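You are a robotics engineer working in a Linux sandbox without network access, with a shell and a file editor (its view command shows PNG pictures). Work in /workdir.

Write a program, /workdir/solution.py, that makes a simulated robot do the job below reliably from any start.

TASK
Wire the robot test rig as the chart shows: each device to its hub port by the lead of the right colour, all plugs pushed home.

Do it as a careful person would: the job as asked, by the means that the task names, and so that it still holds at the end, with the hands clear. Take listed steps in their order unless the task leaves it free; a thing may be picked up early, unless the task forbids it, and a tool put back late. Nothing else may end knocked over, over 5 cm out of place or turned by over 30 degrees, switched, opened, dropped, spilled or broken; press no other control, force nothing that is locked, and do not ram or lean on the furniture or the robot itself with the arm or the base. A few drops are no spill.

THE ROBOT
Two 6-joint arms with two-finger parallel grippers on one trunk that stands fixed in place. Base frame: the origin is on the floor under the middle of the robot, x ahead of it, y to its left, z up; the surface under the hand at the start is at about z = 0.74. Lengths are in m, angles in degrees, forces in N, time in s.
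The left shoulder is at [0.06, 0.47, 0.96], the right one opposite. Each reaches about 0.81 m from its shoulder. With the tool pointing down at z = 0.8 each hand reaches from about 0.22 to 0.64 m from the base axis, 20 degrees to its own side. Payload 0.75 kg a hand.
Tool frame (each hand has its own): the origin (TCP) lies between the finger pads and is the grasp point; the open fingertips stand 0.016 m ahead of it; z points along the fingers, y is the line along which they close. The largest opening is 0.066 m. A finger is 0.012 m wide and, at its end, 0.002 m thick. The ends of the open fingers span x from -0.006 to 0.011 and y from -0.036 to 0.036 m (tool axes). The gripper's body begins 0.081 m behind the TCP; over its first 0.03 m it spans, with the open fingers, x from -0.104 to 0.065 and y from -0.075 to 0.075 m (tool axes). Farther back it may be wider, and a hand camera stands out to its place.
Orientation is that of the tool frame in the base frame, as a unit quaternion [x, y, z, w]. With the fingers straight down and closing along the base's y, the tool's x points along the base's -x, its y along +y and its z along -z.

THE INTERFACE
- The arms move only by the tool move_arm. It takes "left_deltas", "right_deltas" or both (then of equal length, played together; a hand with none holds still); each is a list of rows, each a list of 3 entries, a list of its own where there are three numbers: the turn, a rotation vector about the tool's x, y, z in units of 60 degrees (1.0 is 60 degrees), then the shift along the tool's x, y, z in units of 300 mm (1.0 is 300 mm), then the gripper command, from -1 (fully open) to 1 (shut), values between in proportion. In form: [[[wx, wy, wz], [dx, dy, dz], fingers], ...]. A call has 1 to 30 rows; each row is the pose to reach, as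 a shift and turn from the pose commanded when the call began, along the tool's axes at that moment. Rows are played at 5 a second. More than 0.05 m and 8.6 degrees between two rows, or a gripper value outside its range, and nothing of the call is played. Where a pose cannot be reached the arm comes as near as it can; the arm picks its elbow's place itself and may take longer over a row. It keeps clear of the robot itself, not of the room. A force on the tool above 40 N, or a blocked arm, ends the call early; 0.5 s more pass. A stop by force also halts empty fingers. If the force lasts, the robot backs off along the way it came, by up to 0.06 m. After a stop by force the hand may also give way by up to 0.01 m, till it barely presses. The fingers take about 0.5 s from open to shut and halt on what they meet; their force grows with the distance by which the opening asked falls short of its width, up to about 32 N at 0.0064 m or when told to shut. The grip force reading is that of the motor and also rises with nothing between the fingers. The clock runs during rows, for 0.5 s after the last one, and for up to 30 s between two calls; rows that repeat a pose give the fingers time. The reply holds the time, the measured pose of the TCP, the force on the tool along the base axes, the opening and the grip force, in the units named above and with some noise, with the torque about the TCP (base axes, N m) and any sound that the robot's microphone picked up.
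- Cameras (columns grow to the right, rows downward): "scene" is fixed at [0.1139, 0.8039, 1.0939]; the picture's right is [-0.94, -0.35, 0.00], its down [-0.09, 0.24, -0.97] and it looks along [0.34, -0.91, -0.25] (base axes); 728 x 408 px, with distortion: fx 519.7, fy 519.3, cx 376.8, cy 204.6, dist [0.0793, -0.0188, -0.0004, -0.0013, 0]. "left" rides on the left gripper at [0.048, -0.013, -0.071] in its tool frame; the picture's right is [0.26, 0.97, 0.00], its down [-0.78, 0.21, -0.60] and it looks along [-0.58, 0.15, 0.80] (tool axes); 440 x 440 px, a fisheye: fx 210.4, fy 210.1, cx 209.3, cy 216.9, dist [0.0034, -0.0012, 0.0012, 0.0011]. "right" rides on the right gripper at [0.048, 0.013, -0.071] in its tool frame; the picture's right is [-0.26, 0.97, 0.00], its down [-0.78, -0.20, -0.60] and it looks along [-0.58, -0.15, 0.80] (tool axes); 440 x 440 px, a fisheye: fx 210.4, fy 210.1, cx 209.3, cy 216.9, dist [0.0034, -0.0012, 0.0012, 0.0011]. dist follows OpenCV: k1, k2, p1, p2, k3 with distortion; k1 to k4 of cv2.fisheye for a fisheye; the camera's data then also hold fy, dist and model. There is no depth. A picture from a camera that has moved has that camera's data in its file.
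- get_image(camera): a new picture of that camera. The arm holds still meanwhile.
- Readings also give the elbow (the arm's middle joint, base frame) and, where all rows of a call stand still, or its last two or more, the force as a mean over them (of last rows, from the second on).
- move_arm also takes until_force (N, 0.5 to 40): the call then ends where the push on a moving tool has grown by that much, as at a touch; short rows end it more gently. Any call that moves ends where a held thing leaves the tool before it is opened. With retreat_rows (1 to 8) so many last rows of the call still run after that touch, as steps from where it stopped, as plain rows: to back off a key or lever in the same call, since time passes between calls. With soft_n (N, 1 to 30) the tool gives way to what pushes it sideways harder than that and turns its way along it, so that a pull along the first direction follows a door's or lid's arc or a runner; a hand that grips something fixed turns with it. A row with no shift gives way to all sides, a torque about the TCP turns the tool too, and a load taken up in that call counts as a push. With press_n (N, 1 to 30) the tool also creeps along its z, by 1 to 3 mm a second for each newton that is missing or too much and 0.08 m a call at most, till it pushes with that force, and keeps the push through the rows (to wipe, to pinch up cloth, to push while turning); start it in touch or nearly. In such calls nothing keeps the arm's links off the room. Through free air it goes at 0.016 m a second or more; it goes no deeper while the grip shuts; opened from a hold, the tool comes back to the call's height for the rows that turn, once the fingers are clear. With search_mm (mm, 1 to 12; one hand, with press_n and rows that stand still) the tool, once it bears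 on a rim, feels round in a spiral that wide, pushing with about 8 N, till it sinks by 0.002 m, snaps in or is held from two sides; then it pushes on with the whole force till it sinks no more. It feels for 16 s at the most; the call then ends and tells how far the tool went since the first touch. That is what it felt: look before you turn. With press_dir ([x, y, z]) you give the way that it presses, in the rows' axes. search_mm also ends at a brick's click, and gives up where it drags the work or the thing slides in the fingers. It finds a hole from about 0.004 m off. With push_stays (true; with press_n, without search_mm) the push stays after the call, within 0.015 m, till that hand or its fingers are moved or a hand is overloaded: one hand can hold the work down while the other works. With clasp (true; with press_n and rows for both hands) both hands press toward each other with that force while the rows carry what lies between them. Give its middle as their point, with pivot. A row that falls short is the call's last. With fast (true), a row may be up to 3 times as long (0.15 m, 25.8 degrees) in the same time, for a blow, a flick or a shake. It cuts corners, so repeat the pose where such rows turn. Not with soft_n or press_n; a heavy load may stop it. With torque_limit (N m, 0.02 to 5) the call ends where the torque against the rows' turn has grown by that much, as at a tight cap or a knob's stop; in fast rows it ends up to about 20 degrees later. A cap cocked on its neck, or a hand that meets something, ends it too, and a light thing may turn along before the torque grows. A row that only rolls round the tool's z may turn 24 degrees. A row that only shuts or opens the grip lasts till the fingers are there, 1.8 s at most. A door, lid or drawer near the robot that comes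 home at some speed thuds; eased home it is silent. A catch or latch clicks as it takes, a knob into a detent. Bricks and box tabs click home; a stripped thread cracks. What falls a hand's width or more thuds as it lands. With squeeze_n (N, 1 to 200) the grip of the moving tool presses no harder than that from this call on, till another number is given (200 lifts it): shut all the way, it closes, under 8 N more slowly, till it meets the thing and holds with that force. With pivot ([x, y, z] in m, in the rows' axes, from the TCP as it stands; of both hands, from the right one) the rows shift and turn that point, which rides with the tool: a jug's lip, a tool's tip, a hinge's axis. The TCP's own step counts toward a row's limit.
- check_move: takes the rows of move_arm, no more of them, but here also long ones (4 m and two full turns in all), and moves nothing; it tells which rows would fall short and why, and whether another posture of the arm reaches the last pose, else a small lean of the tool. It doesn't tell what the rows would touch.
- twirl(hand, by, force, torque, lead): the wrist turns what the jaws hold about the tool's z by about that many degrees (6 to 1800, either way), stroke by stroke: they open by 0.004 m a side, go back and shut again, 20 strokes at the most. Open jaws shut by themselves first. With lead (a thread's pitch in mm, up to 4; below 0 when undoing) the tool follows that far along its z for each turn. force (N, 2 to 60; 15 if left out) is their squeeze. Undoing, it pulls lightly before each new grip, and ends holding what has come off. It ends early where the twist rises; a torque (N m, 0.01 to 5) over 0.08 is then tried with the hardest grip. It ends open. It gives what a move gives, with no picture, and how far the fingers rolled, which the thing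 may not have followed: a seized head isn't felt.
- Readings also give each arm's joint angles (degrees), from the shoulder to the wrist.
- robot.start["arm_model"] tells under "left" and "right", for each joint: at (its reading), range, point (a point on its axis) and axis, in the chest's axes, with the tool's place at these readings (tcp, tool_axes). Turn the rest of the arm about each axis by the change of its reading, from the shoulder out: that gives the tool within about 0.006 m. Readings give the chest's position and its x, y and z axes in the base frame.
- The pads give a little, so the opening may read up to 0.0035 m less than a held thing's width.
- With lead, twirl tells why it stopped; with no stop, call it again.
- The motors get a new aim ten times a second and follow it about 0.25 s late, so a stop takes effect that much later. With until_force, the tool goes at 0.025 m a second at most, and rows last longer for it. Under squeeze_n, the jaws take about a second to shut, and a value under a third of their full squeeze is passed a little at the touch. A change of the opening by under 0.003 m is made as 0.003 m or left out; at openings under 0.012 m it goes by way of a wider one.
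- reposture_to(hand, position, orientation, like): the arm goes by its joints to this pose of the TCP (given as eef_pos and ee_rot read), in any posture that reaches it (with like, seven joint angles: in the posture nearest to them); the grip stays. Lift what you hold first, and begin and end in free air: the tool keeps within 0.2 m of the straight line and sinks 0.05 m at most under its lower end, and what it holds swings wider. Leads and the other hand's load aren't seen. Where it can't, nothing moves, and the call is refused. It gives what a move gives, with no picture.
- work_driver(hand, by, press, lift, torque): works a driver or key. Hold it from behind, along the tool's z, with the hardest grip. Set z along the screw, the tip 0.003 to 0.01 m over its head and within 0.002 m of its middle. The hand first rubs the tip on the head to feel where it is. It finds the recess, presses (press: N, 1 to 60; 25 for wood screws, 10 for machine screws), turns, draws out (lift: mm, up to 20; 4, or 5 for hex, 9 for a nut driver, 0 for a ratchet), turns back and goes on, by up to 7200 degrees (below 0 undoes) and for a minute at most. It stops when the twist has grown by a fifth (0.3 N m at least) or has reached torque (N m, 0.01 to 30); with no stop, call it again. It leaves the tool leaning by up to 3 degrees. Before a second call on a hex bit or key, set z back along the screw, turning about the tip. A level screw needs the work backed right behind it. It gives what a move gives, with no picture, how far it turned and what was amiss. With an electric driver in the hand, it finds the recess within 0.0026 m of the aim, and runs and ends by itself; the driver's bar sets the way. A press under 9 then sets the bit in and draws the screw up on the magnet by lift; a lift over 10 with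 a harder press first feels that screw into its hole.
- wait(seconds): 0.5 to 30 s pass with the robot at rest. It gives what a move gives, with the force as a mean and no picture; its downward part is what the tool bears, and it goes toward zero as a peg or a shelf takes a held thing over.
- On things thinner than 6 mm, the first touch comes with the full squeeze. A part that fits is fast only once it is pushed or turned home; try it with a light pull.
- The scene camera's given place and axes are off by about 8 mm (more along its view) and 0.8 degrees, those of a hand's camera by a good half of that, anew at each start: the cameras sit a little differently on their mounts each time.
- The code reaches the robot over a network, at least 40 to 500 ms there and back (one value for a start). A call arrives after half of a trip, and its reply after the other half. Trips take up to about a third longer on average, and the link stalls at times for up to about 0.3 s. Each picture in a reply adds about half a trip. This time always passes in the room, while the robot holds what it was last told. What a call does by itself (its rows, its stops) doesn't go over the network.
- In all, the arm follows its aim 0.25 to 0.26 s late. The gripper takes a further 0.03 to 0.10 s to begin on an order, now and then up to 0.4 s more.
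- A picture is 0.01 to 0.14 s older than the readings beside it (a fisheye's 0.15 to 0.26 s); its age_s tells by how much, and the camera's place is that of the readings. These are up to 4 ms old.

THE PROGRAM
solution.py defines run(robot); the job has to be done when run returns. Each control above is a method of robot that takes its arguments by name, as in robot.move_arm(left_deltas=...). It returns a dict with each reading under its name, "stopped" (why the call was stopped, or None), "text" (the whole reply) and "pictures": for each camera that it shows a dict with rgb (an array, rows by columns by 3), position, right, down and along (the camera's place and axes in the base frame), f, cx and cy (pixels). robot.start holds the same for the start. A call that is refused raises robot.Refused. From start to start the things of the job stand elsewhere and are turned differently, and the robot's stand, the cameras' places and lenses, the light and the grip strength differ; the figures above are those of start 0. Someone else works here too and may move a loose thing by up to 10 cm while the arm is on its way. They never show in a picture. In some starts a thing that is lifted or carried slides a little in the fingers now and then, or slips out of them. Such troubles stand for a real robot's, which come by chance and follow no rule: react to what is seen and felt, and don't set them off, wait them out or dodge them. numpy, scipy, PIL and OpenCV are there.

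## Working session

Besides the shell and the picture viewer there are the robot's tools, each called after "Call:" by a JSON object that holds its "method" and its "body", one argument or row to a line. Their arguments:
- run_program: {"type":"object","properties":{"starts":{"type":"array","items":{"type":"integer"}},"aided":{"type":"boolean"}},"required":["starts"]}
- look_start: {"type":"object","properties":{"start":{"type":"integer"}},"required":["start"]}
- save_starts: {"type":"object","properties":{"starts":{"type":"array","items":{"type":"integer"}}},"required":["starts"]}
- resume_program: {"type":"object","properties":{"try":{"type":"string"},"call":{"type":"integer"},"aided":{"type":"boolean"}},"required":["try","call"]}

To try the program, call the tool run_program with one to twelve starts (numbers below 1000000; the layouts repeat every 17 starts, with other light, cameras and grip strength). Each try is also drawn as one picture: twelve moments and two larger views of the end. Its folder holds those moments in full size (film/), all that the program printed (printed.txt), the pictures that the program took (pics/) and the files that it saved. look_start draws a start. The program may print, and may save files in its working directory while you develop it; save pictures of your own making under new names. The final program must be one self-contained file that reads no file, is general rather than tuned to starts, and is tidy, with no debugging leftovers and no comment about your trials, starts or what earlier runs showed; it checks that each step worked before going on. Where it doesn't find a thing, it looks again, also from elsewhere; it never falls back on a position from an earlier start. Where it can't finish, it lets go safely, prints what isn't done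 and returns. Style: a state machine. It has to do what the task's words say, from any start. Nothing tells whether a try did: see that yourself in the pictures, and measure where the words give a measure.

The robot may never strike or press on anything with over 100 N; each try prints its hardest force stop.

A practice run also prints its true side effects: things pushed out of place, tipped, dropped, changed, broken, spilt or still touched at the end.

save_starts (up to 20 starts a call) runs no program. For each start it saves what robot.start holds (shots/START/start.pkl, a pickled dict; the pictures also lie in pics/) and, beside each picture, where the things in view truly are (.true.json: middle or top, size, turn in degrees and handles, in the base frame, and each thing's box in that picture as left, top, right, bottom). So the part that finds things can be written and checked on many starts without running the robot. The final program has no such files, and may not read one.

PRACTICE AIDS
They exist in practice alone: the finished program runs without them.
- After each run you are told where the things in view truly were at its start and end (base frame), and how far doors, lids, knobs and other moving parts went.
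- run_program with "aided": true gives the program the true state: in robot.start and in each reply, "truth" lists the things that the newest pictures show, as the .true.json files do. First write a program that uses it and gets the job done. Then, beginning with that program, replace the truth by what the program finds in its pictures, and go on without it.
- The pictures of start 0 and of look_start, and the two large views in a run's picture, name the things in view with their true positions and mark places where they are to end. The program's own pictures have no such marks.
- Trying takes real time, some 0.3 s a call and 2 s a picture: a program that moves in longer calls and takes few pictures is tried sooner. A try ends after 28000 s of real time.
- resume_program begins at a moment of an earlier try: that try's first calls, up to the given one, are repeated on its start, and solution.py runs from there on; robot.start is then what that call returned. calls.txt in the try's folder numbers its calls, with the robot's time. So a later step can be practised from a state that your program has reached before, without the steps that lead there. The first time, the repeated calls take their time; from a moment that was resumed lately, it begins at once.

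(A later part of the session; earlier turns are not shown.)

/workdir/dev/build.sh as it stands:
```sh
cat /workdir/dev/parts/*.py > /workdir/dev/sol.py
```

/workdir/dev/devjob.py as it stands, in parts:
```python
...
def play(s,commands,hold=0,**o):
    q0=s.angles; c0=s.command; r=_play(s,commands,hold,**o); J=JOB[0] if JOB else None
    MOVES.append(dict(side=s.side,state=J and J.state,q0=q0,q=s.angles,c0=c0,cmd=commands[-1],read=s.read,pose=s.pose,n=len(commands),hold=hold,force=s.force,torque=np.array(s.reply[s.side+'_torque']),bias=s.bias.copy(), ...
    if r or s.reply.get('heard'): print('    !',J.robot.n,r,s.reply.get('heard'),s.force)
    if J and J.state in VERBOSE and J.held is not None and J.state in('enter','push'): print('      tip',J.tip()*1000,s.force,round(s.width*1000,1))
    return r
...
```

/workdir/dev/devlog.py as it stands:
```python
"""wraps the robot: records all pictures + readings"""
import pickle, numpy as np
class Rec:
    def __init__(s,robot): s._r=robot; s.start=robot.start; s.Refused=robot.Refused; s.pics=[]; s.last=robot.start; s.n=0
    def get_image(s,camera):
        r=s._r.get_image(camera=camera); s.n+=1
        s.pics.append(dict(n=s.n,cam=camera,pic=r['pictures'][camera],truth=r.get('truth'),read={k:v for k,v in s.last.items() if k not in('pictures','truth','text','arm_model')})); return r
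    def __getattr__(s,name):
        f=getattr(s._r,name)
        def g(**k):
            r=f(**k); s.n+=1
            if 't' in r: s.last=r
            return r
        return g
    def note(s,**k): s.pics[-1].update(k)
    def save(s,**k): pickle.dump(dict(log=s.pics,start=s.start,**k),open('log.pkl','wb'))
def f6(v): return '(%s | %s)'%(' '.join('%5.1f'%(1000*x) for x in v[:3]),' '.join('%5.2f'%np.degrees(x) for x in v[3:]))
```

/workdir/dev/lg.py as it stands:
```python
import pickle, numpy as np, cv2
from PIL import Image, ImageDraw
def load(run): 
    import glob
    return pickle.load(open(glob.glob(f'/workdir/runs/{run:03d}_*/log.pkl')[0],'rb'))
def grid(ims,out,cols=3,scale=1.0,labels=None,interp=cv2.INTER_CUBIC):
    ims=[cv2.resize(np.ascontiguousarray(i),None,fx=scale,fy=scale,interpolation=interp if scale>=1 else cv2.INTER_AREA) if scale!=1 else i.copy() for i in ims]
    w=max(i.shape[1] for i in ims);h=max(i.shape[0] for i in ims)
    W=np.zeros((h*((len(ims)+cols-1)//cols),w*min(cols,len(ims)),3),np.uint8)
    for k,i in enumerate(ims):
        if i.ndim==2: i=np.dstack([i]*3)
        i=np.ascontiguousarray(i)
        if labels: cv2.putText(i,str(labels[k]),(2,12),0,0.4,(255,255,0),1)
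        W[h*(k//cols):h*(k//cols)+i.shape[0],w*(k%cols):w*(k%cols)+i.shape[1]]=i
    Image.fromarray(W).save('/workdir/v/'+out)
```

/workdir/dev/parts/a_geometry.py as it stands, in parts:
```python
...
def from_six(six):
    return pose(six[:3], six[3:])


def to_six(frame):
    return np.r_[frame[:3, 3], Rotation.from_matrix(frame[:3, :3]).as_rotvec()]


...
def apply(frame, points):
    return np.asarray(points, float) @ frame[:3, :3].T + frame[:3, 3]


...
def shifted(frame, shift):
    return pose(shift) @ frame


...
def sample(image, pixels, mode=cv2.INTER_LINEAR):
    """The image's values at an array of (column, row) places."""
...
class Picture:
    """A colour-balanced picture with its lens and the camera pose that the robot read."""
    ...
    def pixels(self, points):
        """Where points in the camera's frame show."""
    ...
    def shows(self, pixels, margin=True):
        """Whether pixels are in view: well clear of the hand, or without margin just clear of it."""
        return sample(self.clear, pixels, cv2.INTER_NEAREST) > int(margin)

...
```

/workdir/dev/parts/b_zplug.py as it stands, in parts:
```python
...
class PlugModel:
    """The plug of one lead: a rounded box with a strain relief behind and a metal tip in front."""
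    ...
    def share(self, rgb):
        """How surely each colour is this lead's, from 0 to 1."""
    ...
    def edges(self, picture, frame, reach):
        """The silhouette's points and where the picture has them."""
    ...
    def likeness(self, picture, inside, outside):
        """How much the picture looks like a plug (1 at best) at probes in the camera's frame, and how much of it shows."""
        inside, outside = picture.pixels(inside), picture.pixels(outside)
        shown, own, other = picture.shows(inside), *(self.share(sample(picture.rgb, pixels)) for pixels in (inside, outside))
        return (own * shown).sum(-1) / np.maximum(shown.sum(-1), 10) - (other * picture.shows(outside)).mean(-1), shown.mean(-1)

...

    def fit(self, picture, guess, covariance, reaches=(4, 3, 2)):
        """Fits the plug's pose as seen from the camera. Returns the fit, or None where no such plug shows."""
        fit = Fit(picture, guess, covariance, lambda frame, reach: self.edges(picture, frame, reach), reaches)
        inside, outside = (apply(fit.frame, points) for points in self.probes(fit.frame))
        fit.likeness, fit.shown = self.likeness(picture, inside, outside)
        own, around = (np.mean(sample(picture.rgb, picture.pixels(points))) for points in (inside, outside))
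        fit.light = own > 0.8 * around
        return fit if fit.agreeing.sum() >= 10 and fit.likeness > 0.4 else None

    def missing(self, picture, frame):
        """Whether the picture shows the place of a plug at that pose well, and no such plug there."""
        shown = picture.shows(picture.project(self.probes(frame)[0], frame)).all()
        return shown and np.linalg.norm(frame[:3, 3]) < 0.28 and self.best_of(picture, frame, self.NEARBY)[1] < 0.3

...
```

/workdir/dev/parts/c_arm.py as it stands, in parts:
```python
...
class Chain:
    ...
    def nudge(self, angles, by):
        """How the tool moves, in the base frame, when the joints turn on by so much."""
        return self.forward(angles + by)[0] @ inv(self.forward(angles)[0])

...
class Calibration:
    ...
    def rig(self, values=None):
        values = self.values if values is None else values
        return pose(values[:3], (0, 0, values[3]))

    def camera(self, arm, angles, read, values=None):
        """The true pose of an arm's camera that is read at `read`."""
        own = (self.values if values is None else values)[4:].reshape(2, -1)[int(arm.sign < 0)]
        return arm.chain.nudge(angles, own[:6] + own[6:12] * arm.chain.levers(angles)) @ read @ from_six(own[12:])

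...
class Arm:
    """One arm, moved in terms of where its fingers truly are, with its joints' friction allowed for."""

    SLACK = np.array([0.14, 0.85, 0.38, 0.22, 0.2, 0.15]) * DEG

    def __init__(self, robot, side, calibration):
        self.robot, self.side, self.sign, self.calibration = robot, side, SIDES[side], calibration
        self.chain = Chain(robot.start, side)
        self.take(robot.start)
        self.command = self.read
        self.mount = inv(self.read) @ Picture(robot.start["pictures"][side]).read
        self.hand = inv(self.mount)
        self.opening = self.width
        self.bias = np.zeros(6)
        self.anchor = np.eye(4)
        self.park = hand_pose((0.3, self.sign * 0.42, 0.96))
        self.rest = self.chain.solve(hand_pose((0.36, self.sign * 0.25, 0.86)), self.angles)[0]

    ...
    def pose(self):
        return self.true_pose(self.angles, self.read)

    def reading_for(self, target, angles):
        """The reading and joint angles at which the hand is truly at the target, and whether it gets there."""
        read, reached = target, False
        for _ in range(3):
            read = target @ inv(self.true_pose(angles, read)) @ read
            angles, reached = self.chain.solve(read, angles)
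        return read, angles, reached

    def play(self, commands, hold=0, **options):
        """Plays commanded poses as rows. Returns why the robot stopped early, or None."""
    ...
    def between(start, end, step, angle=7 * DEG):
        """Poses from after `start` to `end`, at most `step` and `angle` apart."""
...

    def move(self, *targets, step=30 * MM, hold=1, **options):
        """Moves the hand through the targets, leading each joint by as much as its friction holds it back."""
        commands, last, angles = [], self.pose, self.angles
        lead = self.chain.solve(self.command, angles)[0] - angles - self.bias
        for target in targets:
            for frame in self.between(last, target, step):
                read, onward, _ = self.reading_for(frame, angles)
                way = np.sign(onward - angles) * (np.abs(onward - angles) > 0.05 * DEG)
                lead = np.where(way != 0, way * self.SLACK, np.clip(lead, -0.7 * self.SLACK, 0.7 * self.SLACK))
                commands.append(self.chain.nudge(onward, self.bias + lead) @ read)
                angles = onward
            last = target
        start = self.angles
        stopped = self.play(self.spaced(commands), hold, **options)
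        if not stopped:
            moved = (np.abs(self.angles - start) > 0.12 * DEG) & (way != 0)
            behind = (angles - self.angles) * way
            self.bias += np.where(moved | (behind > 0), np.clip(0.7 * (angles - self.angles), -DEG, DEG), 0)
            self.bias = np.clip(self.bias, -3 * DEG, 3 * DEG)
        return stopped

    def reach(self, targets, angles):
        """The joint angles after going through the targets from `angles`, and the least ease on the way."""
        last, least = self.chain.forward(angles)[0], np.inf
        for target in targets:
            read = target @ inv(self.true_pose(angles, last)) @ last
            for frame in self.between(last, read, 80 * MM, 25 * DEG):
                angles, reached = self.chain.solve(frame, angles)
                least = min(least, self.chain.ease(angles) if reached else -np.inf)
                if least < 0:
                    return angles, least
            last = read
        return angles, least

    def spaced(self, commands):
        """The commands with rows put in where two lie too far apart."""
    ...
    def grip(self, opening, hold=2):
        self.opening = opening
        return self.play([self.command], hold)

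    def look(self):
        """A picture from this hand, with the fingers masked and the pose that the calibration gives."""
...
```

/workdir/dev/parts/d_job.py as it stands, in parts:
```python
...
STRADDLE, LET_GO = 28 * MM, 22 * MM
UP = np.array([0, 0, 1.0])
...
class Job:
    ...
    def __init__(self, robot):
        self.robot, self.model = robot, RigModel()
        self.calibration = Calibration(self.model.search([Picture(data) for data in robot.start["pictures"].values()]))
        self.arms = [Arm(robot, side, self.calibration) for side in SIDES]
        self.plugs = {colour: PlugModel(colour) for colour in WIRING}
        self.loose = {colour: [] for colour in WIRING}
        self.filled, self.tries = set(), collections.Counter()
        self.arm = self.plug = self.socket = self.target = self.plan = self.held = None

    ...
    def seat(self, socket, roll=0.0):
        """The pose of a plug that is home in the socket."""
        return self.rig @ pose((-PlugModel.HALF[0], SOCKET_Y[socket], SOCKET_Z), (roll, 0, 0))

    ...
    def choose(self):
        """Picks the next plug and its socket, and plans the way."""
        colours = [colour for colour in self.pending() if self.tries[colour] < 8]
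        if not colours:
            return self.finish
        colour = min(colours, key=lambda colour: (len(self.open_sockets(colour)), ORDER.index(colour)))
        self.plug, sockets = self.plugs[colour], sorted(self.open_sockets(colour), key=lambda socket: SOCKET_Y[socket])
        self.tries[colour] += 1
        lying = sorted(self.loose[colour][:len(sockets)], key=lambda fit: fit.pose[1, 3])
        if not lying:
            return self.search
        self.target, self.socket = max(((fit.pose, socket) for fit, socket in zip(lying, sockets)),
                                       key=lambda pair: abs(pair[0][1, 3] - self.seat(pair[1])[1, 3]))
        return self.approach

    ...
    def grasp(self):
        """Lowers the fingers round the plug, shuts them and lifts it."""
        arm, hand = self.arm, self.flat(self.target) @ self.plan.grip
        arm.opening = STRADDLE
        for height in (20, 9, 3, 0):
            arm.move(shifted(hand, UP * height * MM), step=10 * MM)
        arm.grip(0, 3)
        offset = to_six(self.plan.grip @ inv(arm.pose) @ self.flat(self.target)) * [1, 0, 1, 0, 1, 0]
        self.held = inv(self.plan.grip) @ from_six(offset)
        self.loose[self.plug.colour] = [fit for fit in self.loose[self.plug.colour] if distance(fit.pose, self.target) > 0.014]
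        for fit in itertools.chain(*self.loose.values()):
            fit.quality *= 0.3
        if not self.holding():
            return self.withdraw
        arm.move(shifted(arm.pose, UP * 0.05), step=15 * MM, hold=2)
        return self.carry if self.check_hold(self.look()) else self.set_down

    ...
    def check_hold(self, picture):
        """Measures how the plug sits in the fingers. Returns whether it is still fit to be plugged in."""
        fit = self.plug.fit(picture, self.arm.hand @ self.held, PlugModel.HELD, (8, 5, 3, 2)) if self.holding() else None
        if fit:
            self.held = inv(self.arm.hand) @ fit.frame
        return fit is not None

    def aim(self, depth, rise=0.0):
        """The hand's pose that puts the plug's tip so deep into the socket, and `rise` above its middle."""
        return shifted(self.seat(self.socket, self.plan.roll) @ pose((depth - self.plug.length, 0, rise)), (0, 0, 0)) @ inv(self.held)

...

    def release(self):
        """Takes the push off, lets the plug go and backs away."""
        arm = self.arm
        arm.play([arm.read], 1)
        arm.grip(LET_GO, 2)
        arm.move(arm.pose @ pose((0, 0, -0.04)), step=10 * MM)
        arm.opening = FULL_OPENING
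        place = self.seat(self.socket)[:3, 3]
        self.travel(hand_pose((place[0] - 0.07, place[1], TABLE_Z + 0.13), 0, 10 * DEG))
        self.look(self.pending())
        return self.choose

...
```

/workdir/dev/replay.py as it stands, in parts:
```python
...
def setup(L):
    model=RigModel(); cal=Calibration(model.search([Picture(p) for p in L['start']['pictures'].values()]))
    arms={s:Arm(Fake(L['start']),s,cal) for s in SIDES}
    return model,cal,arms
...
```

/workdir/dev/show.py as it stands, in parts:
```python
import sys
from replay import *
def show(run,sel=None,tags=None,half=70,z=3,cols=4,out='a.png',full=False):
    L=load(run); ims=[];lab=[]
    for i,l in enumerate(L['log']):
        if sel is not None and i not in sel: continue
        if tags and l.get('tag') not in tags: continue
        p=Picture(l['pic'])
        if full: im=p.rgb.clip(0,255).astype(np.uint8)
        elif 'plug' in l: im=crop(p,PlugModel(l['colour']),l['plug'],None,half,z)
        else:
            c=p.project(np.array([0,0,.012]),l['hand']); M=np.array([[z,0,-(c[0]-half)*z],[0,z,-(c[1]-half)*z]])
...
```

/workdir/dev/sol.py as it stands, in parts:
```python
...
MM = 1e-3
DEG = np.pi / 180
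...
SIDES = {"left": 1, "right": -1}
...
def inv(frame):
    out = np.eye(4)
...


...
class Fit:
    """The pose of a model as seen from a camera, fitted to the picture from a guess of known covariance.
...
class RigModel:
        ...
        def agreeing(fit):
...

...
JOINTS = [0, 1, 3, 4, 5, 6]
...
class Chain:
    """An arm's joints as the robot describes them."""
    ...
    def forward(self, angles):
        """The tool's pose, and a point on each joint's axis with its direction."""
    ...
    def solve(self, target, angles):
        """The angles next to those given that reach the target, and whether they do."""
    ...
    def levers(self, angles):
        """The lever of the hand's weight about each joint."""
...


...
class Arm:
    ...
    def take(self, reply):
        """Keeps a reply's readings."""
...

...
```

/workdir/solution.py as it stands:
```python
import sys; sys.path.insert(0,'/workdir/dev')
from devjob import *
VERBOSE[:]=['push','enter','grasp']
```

```bash
cd /workdir/dev; cat > t_stiff.py <<'EOF'
from replay import *
import sys
np.set_printoptions(precision=2,suppress=True,linewidth=200)
L=load(int(sys.argv[1]))
for side in SIDES:
    ch=Chain(L['start'],side); E=[];T=[]
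    for m in L['moves']:
        if m['side']!=side or m['state']!='push' or np.linalg.norm(m['force'])<12: continue
        q=m['q']; qc=ch.solve(m['cmd'],q)[0]; F,P,A=ch.forward(q); J=np.vstack([np.cross(A,F[:3,3]-P).T,A.T])
        E.append(np.degrees(qc-q)); T.append(-J.T@np.r_[m['force'],m['torque']])
    E=np.array(E);T=np.array(T); print(side,len(E))
    for j in range(6):
        a,b=np.polyfit(T[:,j],E[:,j],1); print(j,'deg/Nm %.2f'%a,'off %.2f'%b,'corr %.2f'%np.corrcoef(E[:,j],T[:,j])[0,1],'tau',np.percentile(T[:,j],[5,50,95]),'e',np.percentile(E[:,j],[5,50,95]),'ratio %.2f'%((E[:,j]@T[:,j])/(T[:,j]@T[:,j])))
EOF
python t_stiff.py 14; grep -B3 "snap" ../runs/014_start0/printed.txt | cut -c1-100
```

```text
left 98
0 deg/Nm 0.32 off -0.26 corr 0.87 tau [-2.82 -1.6  -0.49] e [-1.2  -0.75 -0.37] ratio 0.45
1 deg/Nm 0.18 off 1.13 corr 0.71 tau [-2.55  0.17  1.29] e [0.5  1.15 1.48] ratio 0.08
2 deg/Nm 0.09 off -0.88 corr 0.45 tau [-8.71 -5.75 -3.49] e [-1.96 -1.45 -0.82] ratio 0.23
3 deg/Nm 0.57 off -0.07 corr 0.42 tau [-1.51 -0.88 -0.39] e [-1.49 -0.6   0.25] ratio 0.63
4 deg/Nm 0.37 off 1.11 corr 0.85 tau [-6.36 -4.32 -2.27] e [-1.43 -0.57  0.41] ratio 0.14
5 deg/Nm 5.57 off 0.16 corr 0.75 tau [-0.27 -0.16 -0.04] e [-1.4  -0.83  0.5 ] ratio 4.73
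right 49
0 deg/Nm 0.32 off -0.35 corr 0.83 tau [-2.48 -1.32 -0.42] e [-1.18 -0.79 -0.35] ratio 0.54
1 deg/Nm -0.05 off 0.99 corr -0.15 tau [-0.84  0.04  1.26] e [0.39 1.04 1.25] ratio 0.24
2 deg/Nm 0.13 off -0.43 corr 0.75 tau [-9.   -5.74 -3.84] e [-1.7  -1.15 -0.77] ratio 0.20
3 deg/Nm 0.99 off 0.22 corr 0.50 tau [-1.46 -0.82 -0.44] e [-1.54 -0.73  0.27] ratio 0.76
4 deg/Nm 0.35 off 0.88 corr 0.86 tau [-6.33 -4.26 -2.42] e [-1.53 -0.59  0.18] ratio 0.16
5 deg/Nm 5.47 off 0.10 corr 0.64 tau [-0.19 -0.11 -0.06] e [-1.19 -0.54  0.04] ratio 4.74
enter [c411-415 p66] [ 3.5  0.1 -0.5]
      tip [ 3.8 -0.  -0.7] [-16.6   6.7   9.2] 12.8
      tip [ 6.  -0.1 -0.8] [-18.9   7.4   7.8] 12.8
    ! 418 None snap [-11.7   4.6   5.6]
--
      tip [ 7.1 -0.7 -0.9] [-17.6   4.1   7.5] 12.8
      tip [ 7.8 -0.5 -1.6] [-19.6   2.3   8.4] 12.8
      tip [10.4 -0.4 -2.6] [-20.9   4.2  10. ] 12.8
    ! 684 None snap [-24.9   3.7  12.7]
--
      tip [ 4.5  0.3 -0.6] [-16.9  11.7   5. ] 12.8
      tip [ 6.8  0.3 -0.9] [-18.6  14.5   7.8] 12.8
      tip [ 7.4  0.1 -1.2] [-22.2  15.7   8.7] 13.0
    ! 744 None snap [-20.6  13.1   7.6]
--
enter [c1156-1160 p161] [ 3.  -0.1 -1. ]
      tip [ 4.4  0.2 -1.3] [-14.7  -4.6   7. ] 12.8
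      tip [ 5.7  0.5 -1.4] [-18.8  -6.    8.8] 12.8
    ! 1163 None snap [-13.3  -4.4   5.7]
--
      tip [ 3.1  0.9 -0.6] [-21.  -16.5   6.9] 13.0
      tip [ 5.3  1.2 -0.8] [-17.6 -12.7   5.6] 13.0
      tip [ 6.3  1.5 -1.3] [-25.1 -19.7   9.8] 13.0
    ! 1390 None snap [-23.3 -18.7   7.7]
```

```bash
cd /workdir/dev; cat > t_fric.py <<'EOF'
from replay import *
import sys
np.set_printoptions(precision=2,suppress=True,linewidth=200,floatmode='fixed',sign=' ')
L=load(int(sys.argv[1])); a,b=int(sys.argv[2]),int(sys.argv[3])
for m in L['moves']:
    if not a<=m['call']<=b: continue
    ch=Chain(L['start'],m['side']); q=m['q']; qc=ch.solve(m['cmd'],q)[0]; q0c=ch.solve(m['c0'],q)[0]
    e=(m['pose'][:3,3]-m['target'][:3,3])*1000 if 'target' in m else np.zeros(3)
    print(m['call'],m['n'],'dc',np.degrees(qc-q0c)[:5],'dq',np.degrees(q-m['q0'])[:5],'c-q',np.degrees(qc-q)[:5],'b',np.degrees(m['bias'])[1:3],'e',e.round(1))
EOF
python t_fric.py 14 115 148
```

```text
115 4 dc [-3.37  5.00 -3.13  0.54 -3.63] dq [-3.44  2.60 -2.99  0.74 -3.51] c-q [ 0.07  0.87 -0.50  0.16  0.03] b [-0.42 -0.09] e [ 1.60 -0.20  4.30]
117 2 dc [-0.27  1.04 -1.50 -0.63  1.05] dq [-0.14  1.00 -1.30 -0.68  0.71] c-q [-0.06  0.91 -0.71  0.21  0.37] b [-0.11 -0.11] e [-0.70  0.40  0.70]
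118 2 dc [-0.40  0.62 -1.13  0.80  0.34] dq [-0.33  0.94 -1.82  0.91  0.85] c-q [-0.13  0.59 -0.02  0.09 -0.14] b [ 0.01 -0.26] e [-1.00 -1.70 -0.10]
119 2 dc [-0.36  0.25 -0.45 -0.59 -0.43] dq [-0.36 -0.08  0.14 -0.52 -0.78] c-q [-0.13  0.92 -0.61  0.02  0.21] b [-0.18  0.17] e [ 0.20 -0.60  1.00]
120 2 dc [ 1.24 -2.95  3.30 -0.50 -0.65] dq [ 0.87 -0.28  2.27 -0.42 -0.60] c-q [ 0.24 -1.74  0.41 -0.05  0.16] b [-0.00 -0.11] e [-0.40  1.70 -8.20]
121 3 dc [-0.57 -0.14 -1.62  0.66  0.85] dq [-0.31 -0.38 -0.44  0.18  0.56] c-q [-0.02 -1.50 -0.77  0.43  0.44] b [-0.62 -0.01] e [-1.00  2.40 -2.40]
122 2 dc [-0.31  2.18 -1.25  0.25  0.32] dq [-0.15 -0.05 -1.55  0.40  0.48] c-q [-0.18  0.73 -0.46  0.28  0.28] b [-0.64 -0.28] e [-0.20 -2.60  6.20]
123 2 dc [-0.40  0.81 -0.75  0.04  0.20] dq [-0.52  0.59 -0.41  0.21 -0.11] c-q [-0.06  0.94 -0.80  0.12  0.59] b [-0.28 -0.14] e [ 0.40 -0.10  2.30]
124 3 dc [ 1.32 -2.86  3.38 -1.02 -1.28] dq [ 1.12 -0.29  2.28 -1.09 -0.65] c-q [ 0.15 -1.63  0.31  0.19 -0.05] b [-0.02 -0.34] e [-0.50  1.20 -6.20]
125 2 dc [-0.66 -0.05 -1.53  0.88  0.64] dq [-0.38 -0.19 -0.36  0.90  0.17] c-q [-0.13 -1.49 -0.87  0.16  0.43] b [-0.55 -0.15] e [-2.20  1.10 -3.00]
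126 2 dc [-0.35  2.14 -1.22 -0.47  0.39] dq [-0.30 -0.03 -1.04 -0.55  0.21] c-q [-0.18  0.68 -1.04  0.24  0.61] b [-0.61 -0.39] e [ 0.60 -0.30  3.40]
127 2 dc [-0.33  0.75 -1.07  0.92  0.47] dq [-0.33  0.34 -1.06  0.73  0.17] c-q [-0.19  1.09 -1.06  0.43  0.91] b [-0.30 -0.58] e [ 0.70 -2.30  5.40]
128 3 dc [ 1.25 -2.74  3.51 -1.18 -1.21] dq [ 0.98 -0.20  2.47 -1.16 -0.86] c-q [ 0.08 -1.44 -0.01  0.41  0.55] b [ 0.08 -0.65] e [ 0.50  0.40 -5.10]
129 2 dc [-0.64  0.01 -1.54  0.94  0.86] dq [-0.40 -0.01 -1.21  1.18  1.46] c-q [-0.16 -1.42 -0.35  0.16 -0.05] b [-0.39 -0.47] e [-1.00  0.70 -0.20]
130 2 dc [-0.32  2.07 -0.63 -0.61 -0.70] dq [-0.43 -0.12 -0.39 -0.37 -0.82] c-q [-0.04  0.76 -0.59 -0.08  0.07] b [-0.52 -0.12] e [ 1.80 -0.40  4.10]
131 2 dc [-0.21  0.75 -0.95  0.65  0.90] dq [-0.06  0.26 -0.19  0.05  0.08] c-q [-0.19  1.25 -1.35  0.52  0.89] b [-0.22 -0.18] e [-1.30 -0.10  2.40]
132 2 dc [ 1.19 -2.69  3.03 -0.97 -1.12] dq [ 0.98  0.02  1.49 -0.75 -0.45] c-q [ 0.02 -1.46  0.20  0.29  0.21] b [ 0.21 -0.73] e [-0.00 -0.40 -5.30]
133 4 dc [-1.75  2.61 -5.17  1.17  1.99] dq [-1.13  0.13 -3.73  1.59  1.78] c-q [-0.60  1.01 -1.24 -0.12  0.42] b [-0.36 -0.35] e [ 0.00  0.00  0.00]
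134 4 dc [ 1.77 -3.30  5.79 -1.05 -2.16] dq [ 1.13 -0.70  4.22 -1.30 -1.65] c-q [ 0.04 -1.59  0.33  0.13 -0.10] b [-0.36 -0.35] e [-0.40  0.50 -2.50]
136 2 dc [-0.78  1.89 -1.93  0.73  1.00] dq [-0.51 -0.10 -0.99  0.54  0.68] c-q [-0.22  0.41 -0.61  0.33  0.23] b [-0.63 -0.14] e [-0.70  0.30  1.00]
137 2 dc [-0.33  0.63 -1.05 -0.05  0.24] dq [-0.45 -0.02 -0.84  0.26  0.07] c-q [-0.11  1.05 -0.82  0.02  0.40] b [-0.50 -0.21] e [ 0.80 -0.50  5.80]
138 2 dc [-0.22  0.93 -1.05 -0.16  0.42] dq [-0.30  0.82 -0.79  0.04  0.00] c-q [-0.03  1.16 -1.08 -0.18  0.81] b [-0.01 -0.37] e [ 0.70 -0.10  1.70]
139 3 dc [ 1.35 -2.91  3.36 -0.74 -1.15] dq [ 1.15 -0.27  2.45 -1.15 -0.86] c-q [ 0.17 -1.47 -0.18  0.23  0.53] b [ 0.21 -0.60] e [-0.50  1.20 -7.90]
140 3 dc [-0.66 -0.10 -1.69  0.92  0.93] dq [-0.46 -0.07 -1.18  1.25  1.14] c-q [-0.03 -1.50 -0.68 -0.10  0.32] b [-0.37 -0.57] e [-1.30  0.80 -2.30]
141 2 dc [-0.29  2.00 -0.79 -0.68 -0.41] dq [-0.28  0.02 -1.33 -0.58  0.06] c-q [-0.05  0.48 -0.15 -0.21 -0.15] b [-0.57 -0.38] e [ 2.30 -2.20  5.50]
142 2 dc [-0.30  0.59 -0.46  0.73  0.58] dq [-0.25  0.17  0.10  0.26 -0.17] c-q [-0.09  0.90 -0.71  0.27  0.60] b [-0.43  0.04] e [-0.20 -0.60  3.10]
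143 2 dc [ 1.23 -2.80  3.33 -1.03 -1.27] dq [ 1.15 -0.24  2.20 -1.00 -0.48] c-q [-0.01 -1.66  0.42  0.23 -0.19] b [-0.10 -0.22] e [-1.50  0.60 -5.80]
144 2 dc [-0.77 -0.01 -1.54  0.96  0.20] dq [-0.63 -0.09 -0.87  1.10 -0.09] c-q [-0.16 -1.58 -0.25  0.09  0.10] b [-0.59 -0.04] e [ 0.10 -0.90 -0.70]
145 2 dc [-0.29  2.11 -0.87 -0.53  0.71] dq [-0.28 -0.02 -0.94 -0.51  0.80] c-q [-0.17  0.55 -0.18  0.07  0.01] b [-0.69  0.08] e [ 1.30 -0.10  4.70]
146 2 dc [-0.29  0.72 -0.80  0.83  0.05] dq [-0.32  0.44 -0.52  0.78 -0.19] c-q [-0.14  0.82 -0.45  0.11  0.25] b [-0.42  0.17] e [-0.20 -0.80  2.70]
147 2 dc [ 1.29 -2.86  3.42 -1.30 -1.38] dq [ 1.09 -0.22  2.17 -1.15 -0.77] c-q [ 0.06 -1.81  0.80 -0.03 -0.36] b [-0.14 -0.00] e [-0.20  0.10 -6.00]
148 2 dc [-0.67 -0.09 -1.43  0.80  0.71] dq [-0.55 -0.37  0.04  0.72 -0.13] c-q [-0.06 -1.53 -0.68  0.05  0.48] b [-0.72  0.29] e [-0.90  1.80 -2.80]
```

```bash
cd /workdir/dev; python - <<'EOF'
from replay import *
np.set_printoptions(precision=2,suppress=True,linewidth=200,floatmode='fixed',sign=' ')
L=load(14); model,cal,arms=setup(L); D=[];Q=[]
for l in L['log'][20:90]:
    A=arms[l['cam']]; A.take(l['read']); p=Picture(l['pic'])
    D.append(to_six(inv(A.read)@p.read@inv(A.mount))*([1000]*3+[57.3]*3)); Q.append(np.degrees(A.angles)-np.array(l['read'][A.side+'_joint angles'])[JOINTS])
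print('cam vs eef',np.mean(D,0),np.std(D,0)); print('ik vs joints',np.mean(Q,0),np.std(Q,0))
# residual of c-q along radial for repeated forward moves; lag correlation
E=[]
for m in L['moves']:
    if m['state']=='enter' and m['side']=='left' and 'target' in m and 115<m['call']<217:
        ch=Chain(L['start'],'left'); q=m['q']; qc=ch.solve(m['cmd'],q)[0]; dq=np.degrees(q-m['q0'])
        if dq[1]>.15 and dq[2]<-.3: E.append(np.r_[np.degrees(qc-q),(m['cmd'][:3,3]-m['read'][:3,3])*1000,m['hold']])
E=np.array(E); print(len(E),E.mean(0),E.std(0)); print(np.corrcoef(E[:,:9].T))
EOF
```

```text
cam vs eef [ 0.04 -0.11  0.17  0.01 -0.05 -0.03] [ 0.34  0.20  0.22  0.06  0.06  0.04]
ik vs joints [-0.00  0.06 -0.11  0.01  0.06 -0.03] [ 0.04  0.05  0.07  0.08  0.07  0.09]
23 [-0.14  1.01 -0.86  0.22  0.53 -0.24  0.78  0.94 -6.23  2.00] [ 0.06  0.15  0.27  0.16  0.25  0.24  0.47  0.49  0.37  0.00]
[[ 1.00 -0.03  0.02 -0.75  0.12  0.65 -0.61 -0.36  0.19]
 [-0.03  1.00 -0.97  0.13  0.76 -0.46  0.58 -0.45 -0.59]
 [ 0.02 -0.97  1.00 -0.14 -0.84  0.48 -0.58  0.45  0.39]
 [-0.75  0.13 -0.14  1.00 -0.02 -0.69  0.25 -0.05 -0.20]
 [ 0.12  0.76 -0.84 -0.02  1.00 -0.44  0.25 -0.03 -0.22]
 [ 0.65 -0.46  0.48 -0.69 -0.44  1.00 -0.46 -0.15  0.40]
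 [-0.61  0.58 -0.58  0.25  0.25 -0.46  1.00 -0.12 -0.25]
 [-0.36 -0.45  0.45 -0.05 -0.03 -0.15 -0.12  1.00  0.08]
 [ 0.19 -0.59  0.39 -0.20 -0.22  0.40 -0.25  0.08  1.00]]
```

```bash
cd /workdir/dev; cat > t_fric2.py <<'EOF'
from replay import *
import sys
np.set_printoptions(precision=2,suppress=True,linewidth=200,floatmode='fixed',sign=' ')
for run in map(int,sys.argv[1:]):
  L=load(run)
  for side in SIDES:
    ch=Chain(L['start'],side); R=[]
    for m in L['moves']:
        if m['side']!=side or 'target' not in m or m['state'] not in('enter','grasp','survey','release','withdraw','carry') or np.linalg.norm(m['force'])>12: continue
        if m['state'] in('carry','release') and m['n']>4: continue
        q=m['q']; qc=ch.solve(m['cmd'],q)[0]; R.append((np.degrees(q-m['q0']),np.degrees(qc-q),ch.levers(q)))
    D,E,V=map(np.array,zip(*R))
    for j in range(6):
        s=f'{run} {side} {j}'
        for sg in(1,-1):
            k=D[:,j]*sg>(.3 if j in(0,1) else .8)
            if k.sum()<5: continue
            if j in (1,2): a,b=np.polyfit(np.abs(V[k,j]),E[k,j],1); s+=' | %+d n%d e=%.2f*lever%+.2f sd %.2f lever %s'%(sg,k.sum(),a,b,np.std(E[k,j]-a*np.abs(V[k,j])-b),np.percentile(V[k,j],[5,95]))
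            else: s+=' | %+d n%d %.2f sd %.2f'%(sg,k.sum(),np.median(E[k,j]),np.std(E[k,j]))
        print(s)
EOF
python t_fric2.py 14
```

```text
14 left 0 | +1 n67 0.16 sd 0.10 | -1 n130 -0.10 sd 0.09
14 left 1 | +1 n172 e=0.39*lever+0.75 sd 0.20 lever [ 0.39  0.57] | -1 n86 e=-3.04*lever+0.19 sd 0.20 lever [ 0.38  0.56]
14 left 2 | +1 n68 e=0.02*lever+0.19 sd 0.31 lever [ 0.24  0.29] | -1 n127 e=-3.56*lever+0.31 sd 0.30 lever [ 0.25  0.30]
14 left 3 | +1 n64 0.15 sd 0.40 | -1 n48 0.09 sd 0.33
14 left 4 | +1 n79 0.44 sd 0.30 | -1 n98 0.27 sd 0.29
14 left 5 | +1 n84 0.14 sd 0.31 | -1 n76 -0.12 sd 0.36
14 right 0 | +1 n90 0.13 sd 0.08 | -1 n136 -0.13 sd 0.09
14 right 1 | +1 n166 e=0.37*lever+0.66 sd 0.27 lever [ 0.37  0.57] | -1 n107 e=-2.83*lever+0.03 sd 0.22 lever [ 0.39  0.56]
14 right 2 | +1 n84 e=-2.96*lever+1.13 sd 0.29 lever [ 0.25  0.29] | -1 n174 e=-1.79*lever+0.02 sd 0.28 lever [ 0.25  0.30]
14 right 3 | +1 n49 -0.03 sd 0.56 | -1 n63 -0.21 sd 0.54
14 right 4 | +1 n81 0.25 sd 0.29 | -1 n118 0.02 sd 0.29
14 right 5 | +1 n101 0.30 sd 0.43 | -1 n79 0.11 sd 0.46
```

```bash
cd /workdir; grep -v "^      \|    hold True\|^withdraw\|^set_down\|^release" runs/014_start0/printed.txt | cut -c1-90 | sed -n '44,150p' | grep -v "^grasp\|^carry" | awk '{printf "%s%s", $0, (NR%2? "   ||  ":"\n")}' | cut -c1-200; cd dev; python - <<'EOF'
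from replay import *
L=load(14); print([(i,l['colour'][:3]) for i,l in enumerate(L['log']) if l.get('tag')=='carry'])
EOF
```

```text
enter [c318-328 p53] [ 2.8 -0.3  0.9]   ||      ! 336 stopped in row 3 (left hand): the force on the tool passed its limit at 40 N (th
push [c328-337 p53]    ||  choose [c342-342 p54] white -> 8 at [419.4  28.5] -30
approach [c342-344 p55] left pitch 20 roll -5 cost 9 at [419.4  29.8] -30   ||  enter [c353-357 p57] [ 3.6 -0.1 -0.4]
    ! 364 stopped in row 3 (left hand): the force on the tool passed its limit at 40 N (th   ||  push [c357-365 p57] 
choose [c370-370 p58] yellow -> 7 at [439.6 254.3] 23   ||  approach [c370-372 p59] left pitch 15 roll 0 cost 1 at [439.3 254.3] 25
enter [c381-385 p61] [ 3.5  0.1 -1. ]   ||      ! 392 stopped in row 3 (left hand): the force on the tool passed its limit at 40 N (th
push [c385-393 p61]    ||  choose [c398-398 p62] yellow -> 1 at [412.9 310.5] 23
approach [c398-402 p64] left pitch 15 roll 0 cost 1 at [414.2 307.6] 53   ||  enter [c411-415 p66] [ 3.5  0.1 -0.5]
    ! 418 None snap [-11.7   4.6   5.6]   ||  push [c415-418 p66] 
choose [c423-423 p67] yellow -> 7 at [419.7  63.3] -41   ||  approach [c423-425 p68] left pitch 15 roll 0 cost 1 at [420.4  65. ] -41
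enter [c434-438 p70] [ 2.4 -0.4 -0. ]   ||      ! 444 stopped in row 3 (left hand): the force on the tool passed its limit at 40 N (th
push [c438-445 p70]    ||  choose [c450-450 p71] yellow -> 7 at [421.3  60.1] -40
approach [c450-452 p72] left pitch 15 roll 0 cost 1 at [422.4  59.8] -39   ||  enter [c461-465 p74] [ 3.   0.2 -1.1]
push [c465-474 p74]    ||  choose [c479-479 p75] yellow -> 7 at [427.4  53. ] -36
approach [c479-481 p76] left pitch 15 roll 0 cost 1 at [424.7  55.4] -36   ||  enter [c490-573 p84] [-15.   -0.4  -5.8]
choose [c578-578 p85] yellow -> 7 at [422.1  52.2] -36   ||  approach [c578-580 p86] left pitch 15 roll 0 cost 1 at [422.7  52.3] -36
enter [c589-593 p88] [ 3.3  0.6 -0.9]   ||      ! 600 stopped in row 3 (left hand): the force on the tool passed its limit at 40 N (th
push [c593-601 p88]    ||  choose [c606-606 p89] yellow -> 7 at [420.1  54.9] -33
approach [c606-608 p90] left pitch 15 roll 0 cost 1 at [420.3  54.9] -34   ||  enter [c617-621 p92] [ 2.9  0.1 -0.4]
push [c621-630 p92]    ||  choose [c635-635 p93] yellow -> 7 at [433.5  50.7] -37
approach [c635-637 p94] left pitch 15 roll 0 cost 1 at [435.5  49. ] -39   ||  enter [c646-650 p96] [ 4.1 -1.1 -1.3]
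push [c650-659 p96]    ||  choose [c664-664 p97] red -> 0 at [360.5 212.7] 8
approach [c664-666 p98] left pitch 15 roll 0 cost 1 at [360.7 212.8] 9   ||  enter [c675-679 p100] [ 3.9 -0.6 -0.8]
    ! 684 None snap [-24.9   3.7  12.7]   ||  push [c679-684 p100] 
choose [c689-689 p101] red -> 6 at [388.5 187. ] -43   ||  approach [c689-691 p102] left pitch 15 roll 0 cost 1 at [388.9 190.6] -44
enter [c700-739 p107] [ 3.5  0.3 -0.6]   ||      ! 744 None snap [-20.6  13.1   7.6]
push [c739-744 p107]    ||  choose [c749-749 p108] orange -> 3 at [ 346.6 -107.3] -26
approach [c749-752 p109] right pitch 15 roll 0 cost 6 at [ 347.3 -105.2] -26   ||  enter [c761-765 p111] [ 3.6  0.3 -1.2]
    ! 772 stopped in row 3 (right hand): the force on the tool passed its limit at 40 N (t   ||  push [c765-773 p111] 
choose [c778-778 p112] orange -> 9 at [384.9 -50.8] 36   ||  approach [c778-780 p113] right pitch 20 roll 5 cost 10 at [386.1 -48.8] 36
enter [c789-793 p115] [ 4.   0.1 -1.6]   ||      ! 799 stopped in row 3 (right hand): the force on the tool passed its limit at 40 N (t
push [c793-800 p115]    ||  choose [c805-805 p116] orange -> 3 at [ 415.4 -176. ] -22
approach [c805-807 p117] right pitch 15 roll 0 cost 1 at [ 415.4 -174.6] -26   ||  enter [c816-820 p119] [ 2.7 -0.3  0.3]
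    ! 828 stopped in row 3 (right hand): the force on the tool passed its limit at 40 N (t   ||  push [c820-829 p119] 
choose [c834-834 p120] orange -> 3 at [ 413.  -173.5] -13   ||  approach [c834-836 p121] right pitch 15 roll 0 cost 1 at [ 412.6 -173.5] -13
enter [c845-849 p123] [ 3.5 -0.4 -1. ]   ||      ! 856 stopped in row 3 (right hand): the force on the tool passed its limit at 40 N (t
push [c849-857 p123]    ||  choose [c862-862 p124] orange -> 9 at [414.4 -18.5] 32
approach [c862-864 p125] right pitch 20 roll 5 cost 10 at [415. -18.] 31   ||  
[(22, 'whi'), (26, 'whi'), (30, 'whi'), (40, 'whi'), (44, 'whi'), (48, 'whi'), (52, 'whi'), (57, 'whi'), (61, 'yel'), (66, 'yel'), (70, 'yel'), (74, 'yel'), (78, 'yel'), (88, 'yel'), (92, 'yel'), (96, 'yel'), (100, 'red'), (104, 'red'), (111, 'ora'), (115, 'ora'), (119, 'ora'), (123, 'ora'), (127, 'ora'), (137, 'ora'), (141, 'ora'), (145, 'ora'), (150, 'blu'), (161, 'blu'), (165, 'blu'), (175, 'blu'), (185, 'blu'), (194, 'bla')]
```

```bash
cd /workdir; awk '/^enter \[c381/,/^push/' runs/014_start0/printed.txt | cut -c1-80; awk '/^enter \[c461/,/^push/' runs/014_start0/printed.txt | cut -c1-80;  awk '/^enter \[c761/,/^push/' runs/014_start0/printed.txt | cut -c1-80; cd dev; python show.py "14,[22,26,61,66,70,111,193,194],half=60,z=3"
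```

```text
enter [c381-385 p61] [ 3.5  0.1 -1. ]
      tip [ 4.5  0.2 -1.1] [-10.6   7.9   3.2] 12.8
      tip [ 4.8  0.  -1.2] [-17.8  13.4   6.2] 12.8
      tip [ 5.  -0.8 -1.7] [-20.6  16.1   7.2] 13.0
      tip [ 6.6 -0.4 -2.4] [-22.9  17.9   9.3] 13.0
      tip [ 7.3 -0.6 -3.2] [-26.   19.2   9.8] 13.0
      tip [ 7.6 -0.8 -3.8] [-29.4  20.8  11.3] 13.0
    ! 392 stopped in row 3 (left hand): the force on the tool passed its limit a
      tip [ 7.4 -0.6 -4.5] [ 1.5 -1.   6. ] 13.2
      tip [-14.4   1.2  -6.6] [ 5.3 -6.3 -2.1] 12.8
push [c385-393 p61] 
enter [c461-465 p74] [ 3.   0.2 -1.1]
      tip [ 3.6  0.2 -1.2] [-15.   12.9   5. ] 12.8
      tip [ 4.  -0.1 -1.3] [-17.7  14.7   6.2] 12.8
      tip [ 4.5 -0.7 -2.7] [-22.1  18.3   8. ] 13.0
      tip [ 4.8 -0.5 -4. ] [-24.1  20.2   8.3] 13.0
      tip [ 6.3 -0.5 -6.7] [-25.9  19.7   8.1] 13.0
      tip [ 7.7 -0.5 -9.2] [-26.8  20.9   7.1] 13.0
      tip [  9.7  -0.3 -12.6] [-26.9  19.8   4.2] 13.2
      tip [ 11.2  -0.2 -14.3] [-25.6  18.9   2.3] 13.2
      tip [-15.1   0.6  -7.6] [ 5.4 -6.6 -1.9] 13.0
push [c465-474 p74] 
enter [c761-765 p111] [ 3.6  0.3 -1.2]
      tip [ 6.6  0.4 -1.4] [-7.6 -5.2  2. ] 13.0
      tip [ 7.6  0.4 -1.6] [-12.4  -6.9   5. ] 12.8
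      tip [ 8.4  0.7 -1.7] [-19.6 -10.    7.5] 12.8
      tip [ 8.7  1.  -2.3] [-22.1 -11.7  10.4] 13.0
      tip [ 9.1  1.3 -3.4] [-28.9 -14.6  14.5] 13.0
      tip [ 9.4  1.5 -3.9] [-31.9 -16.   14.3] 13.0
    ! 772 stopped in row 3 (right hand): the force on the tool passed its limit 
      tip [ 9.5  0.8 -4.3] [-2.5 -2.8  9.1] 13.0
      tip [-12.4   0.2   2.8] [ 3.3  3.6 -1.4] 12.8
push [c765-773 p111] 
```

View /workdir/v/a.png

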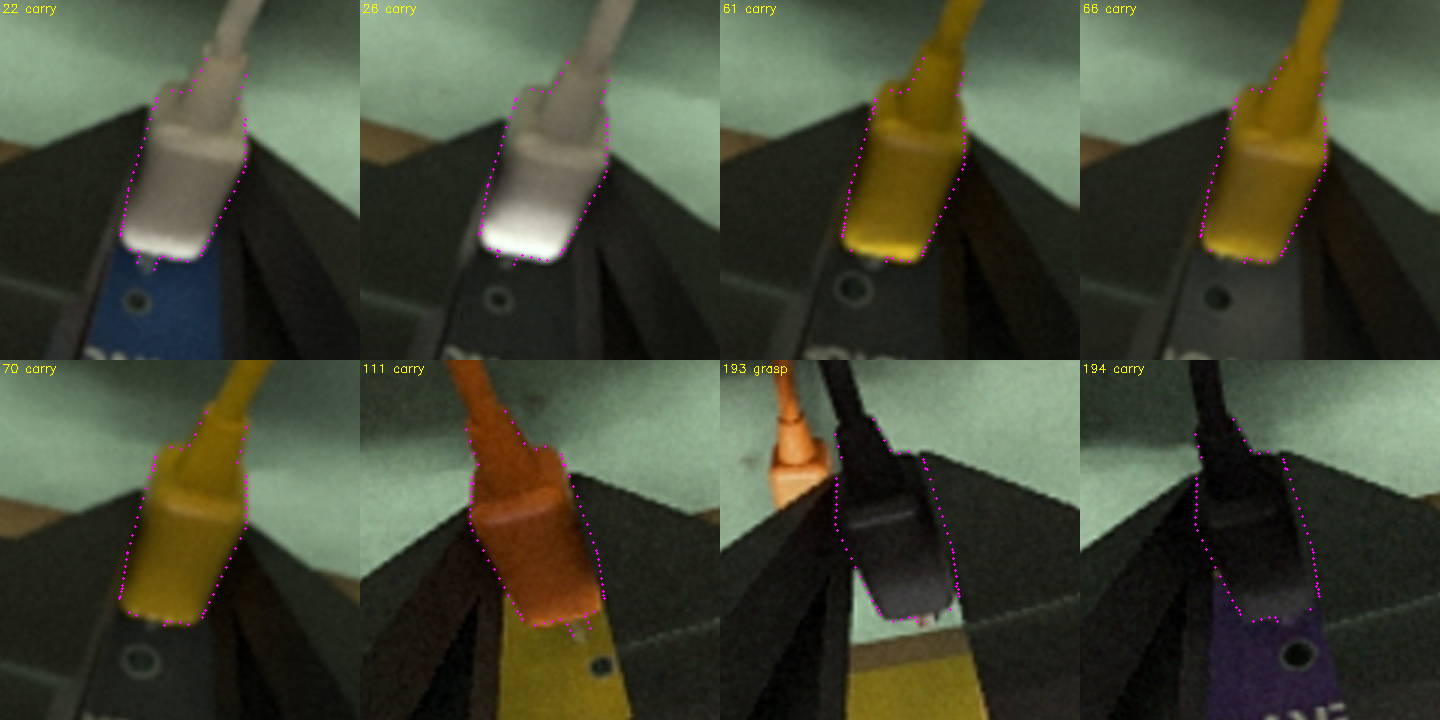

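```bash
cd /workdir/dev
python - <<'EOF'
s=open('parts/c_arm.py').read()
s=s.replace('''    SLACK = np.array([0.14, 0.85, 0.38, 0.22, 0.2, 0.15]) * DEG
''','''    SLACK = np.array([0.11, 0.0, 0.35, 0.08, 0.1, 0.08]) * DEG
    TURNING = np.array([0.04, 0.07, 0.15, 0.2, 0.2, 0.2]) * DEG
    COMPLIANCE = np.array([0.32, 0.16, 0.16, 0.65, 0.36, 3.0]) * DEG
''')
s=s.replace("        self.bias = np.zeros(6)\n","        self.way, self.lag = np.ones(6), np.eye(4)\n")
a=s.index('    def move(self'); b=s.index('    def reach(')
s=s[:a]+'''    def friction(self, angles, way):
        """By how much each joint's aim has to lead it for it to move that way."""
        shoulder = 0.8 if way[1] > 0 else 0.2 - 2.9 * abs(self.chain.levers(angles)[1])
        return way * self.SLACK + np.eye(6)[1] * shoulder * DEG

    def move(self, *targets, step=30 * MM, hold=1, force=None, point=(0, 0, 0)):
        """Moves the hand through the targets. Returns why the robot stopped early, or None.

        With `force`, the soft joints are wound up so that the hand presses with it at its `point`.
        """
        commands, last, angles = [], self.pose, self.angles
        furthest = angles
        for target in targets:
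            for frame in self.between(last, target, step):
                read, angles, _ = self.reading_for(frame, angles)
                if force is None:
                    self.way = np.where((furthest - angles) * self.way > self.TURNING, -self.way, self.way)
                    furthest = np.where((angles - furthest) * self.way > 0, angles, furthest)
                lead = self.friction(angles, self.way)
                if force is not None:
                    _, points, axes = self.chain.forward(angles)
                    lead = lead + self.COMPLIANCE * (np.cross(axes, apply(read, point) - points) @ force)
                commands.append(self.chain.nudge(angles, lead) @ read @ self.lag)
            last = target
        stopped = self.play(self.spaced(commands), hold)
        if force is None and not stopped:
            lag = to_six(inv(self.chain.nudge(self.angles, self.friction(self.angles, self.way)) @ self.read) @ self.command)
            self.lag = from_six(np.clip(lag, -self.MOST_LAG, self.MOST_LAG))
        return stopped

'''+s[b:]
s=s.replace('''    COMPLIANCE =''','''    MOST_LAG = np.r_[[10 * MM] * 3, [2 * DEG] * 3]
    COMPLIANCE =''')
open('parts/c_arm.py','w').write(s)

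s=open('parts/b_zplug.py').read()
a=s.index('    def fit(self'); b=s.index('    def missing(')
s=s[:a]+'''    def fit(self, picture, guess, covariance, reaches=(4, 3, 2)):
        """Fits the plug's pose as seen from the camera. Returns the fit, or None where no such plug shows."""
        fit = Fit(picture, guess, covariance, lambda frame, reach: self.edges(picture, frame, reach), reaches)
        probes = [apply(fit.frame, points) for points in self.probes(fit.frame)]
        fit.likeness, fit.shown = self.likeness(picture, *probes)
        inside, outside = (sample(picture.rgb, picture.pixels(points)) for points in probes)
        fit.light = inside.mean() > 0.8 * outside.mean()
        filled = self.share(inside)[picture.shows(picture.pixels(probes[0]))]
        return fit if fit.agreeing.sum() >= 10 and filled.sum() > 0.55 * len(filled) else None

'''+s[b:]
open('parts/b_zplug.py','w').write(s)

s=open('parts/d_job.py').read()
s=s.replace("self.held = inv(self.plan.grip) @ from_six(offset)","self.held = self.taken = inv(self.plan.grip) @ from_six(offset)")
s=s.replace("self.plan = self.held = None","self.plan = self.held = self.taken = None")
s=s.replace("self.plug.fit(picture, self.arm.hand @ self.held, PlugModel.HELD","self.plug.fit(picture, self.arm.hand @ self.taken, PlugModel.HELD")
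a=s.index('    def aim(self'); b=s.index('    def release(')
s=s[:a]+'''    def aim(self, depth, aside=0.0, rise=0.0):
        """The hand's pose that puts the plug's tip so deep into the socket, and so far off its middle."""
        return self.seat(self.socket, self.plan.roll) @ pose((depth - self.plug.length, aside, rise)) @ inv(self.held)

    def tip(self):
        """Where the plug's tip is, from the socket's mouth."""
        return apply(inv(self.seat(self.socket, self.plan.roll)) @ self.arm.pose @ self.held, self.plug.tip) - [PlugModel.HALF[0], 0, 0]

    def press(self, place, force):
        """Sends the plug's tip to that place, pressing along the socket. Returns whether it snapped home."""
        self.arm.move(self.aim(*place), step=2 * MM, hold=2, force=force * self.rig[:3, 0], point=apply(self.held, self.plug.tip))
        return "snap" in str(self.arm.reply.get("heard"))

    def carry(self):
        """Brings the plug before its socket."""
        self.arm.move(shifted(self.aim(-35 * MM), UP * 0.025), self.aim(-30 * MM), self.aim(-17 * MM), step=20 * MM, hold=2)
        return self.enter if self.check_hold(self.look(anchor=True)) else self.set_down

    def enter(self):
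        """Feels for the socket's mouth with a light push, at the aim first and then above and below it."""
        arm = self.arm
        for rise in np.array([0, 2.5, -2.5, 5, -5]) * MM:
            for depth in np.array([-11, -6, -3, -2, -1.5]) * MM:
                arm.move(self.aim(depth, 0, rise), step=3 * MM, hold=2)
                if depth > -4 * MM and np.linalg.norm(self.tip()[1:] - [0, rise]) < 1.1 * MM:
                    break
            self.press((3 * MM, 0, rise), 4)
            if self.tip()[0] < 2.2 * MM:
                self.press(self.tip() + [MM, 0, 0], 11)
            if self.tip()[0] > 2.0 * MM:
                return self.push
            arm.move(self.aim(-24 * MM, 0, rise), self.aim(-17 * MM, 0, rise), step=6 * MM, hold=2)
            if not self.check_hold(self.look(anchor=True)):
                break
        return self.set_down

    def push(self):
        """Pushes harder step by step till the plug snaps home."""
        line = self.tip()[1:]
        for force in (12, 17, 21, 25, 28, 31):
            if self.press((min(self.tip()[0] + 2 * MM, self.plug.length), *line), force):
                self.filled.add(self.socket)
                return self.release
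            if self.arm.reply["stopped"]:
                break
        self.arm.move(self.aim(-17 * MM, *line), step=5 * MM, hold=2)
        return self.set_down

'''+s[b:]
s=s.replace('''        arm.play([arm.read], 1)
        arm.grip(LET_GO, 2)''','''        arm.move(arm.pose, force=np.zeros(3))
        arm.grip(LET_GO, 2)''')
s=s.replace("self.tries[colour] < 8","self.tries[colour] < 4")
open('parts/d_job.py','w').write(s)
s=open('devjob.py').read()
s=s.replace("bias=s.bias.copy(),","way=s.way.copy(),lag=s.lag,")
s=s.replace("r,s.reply.get('heard')","r and r[:70],s.reply.get('heard')")
open('devjob.py','w').write(s)
EOF
sh build.sh; python -c "import devjob"
```

```text
(no output)
```

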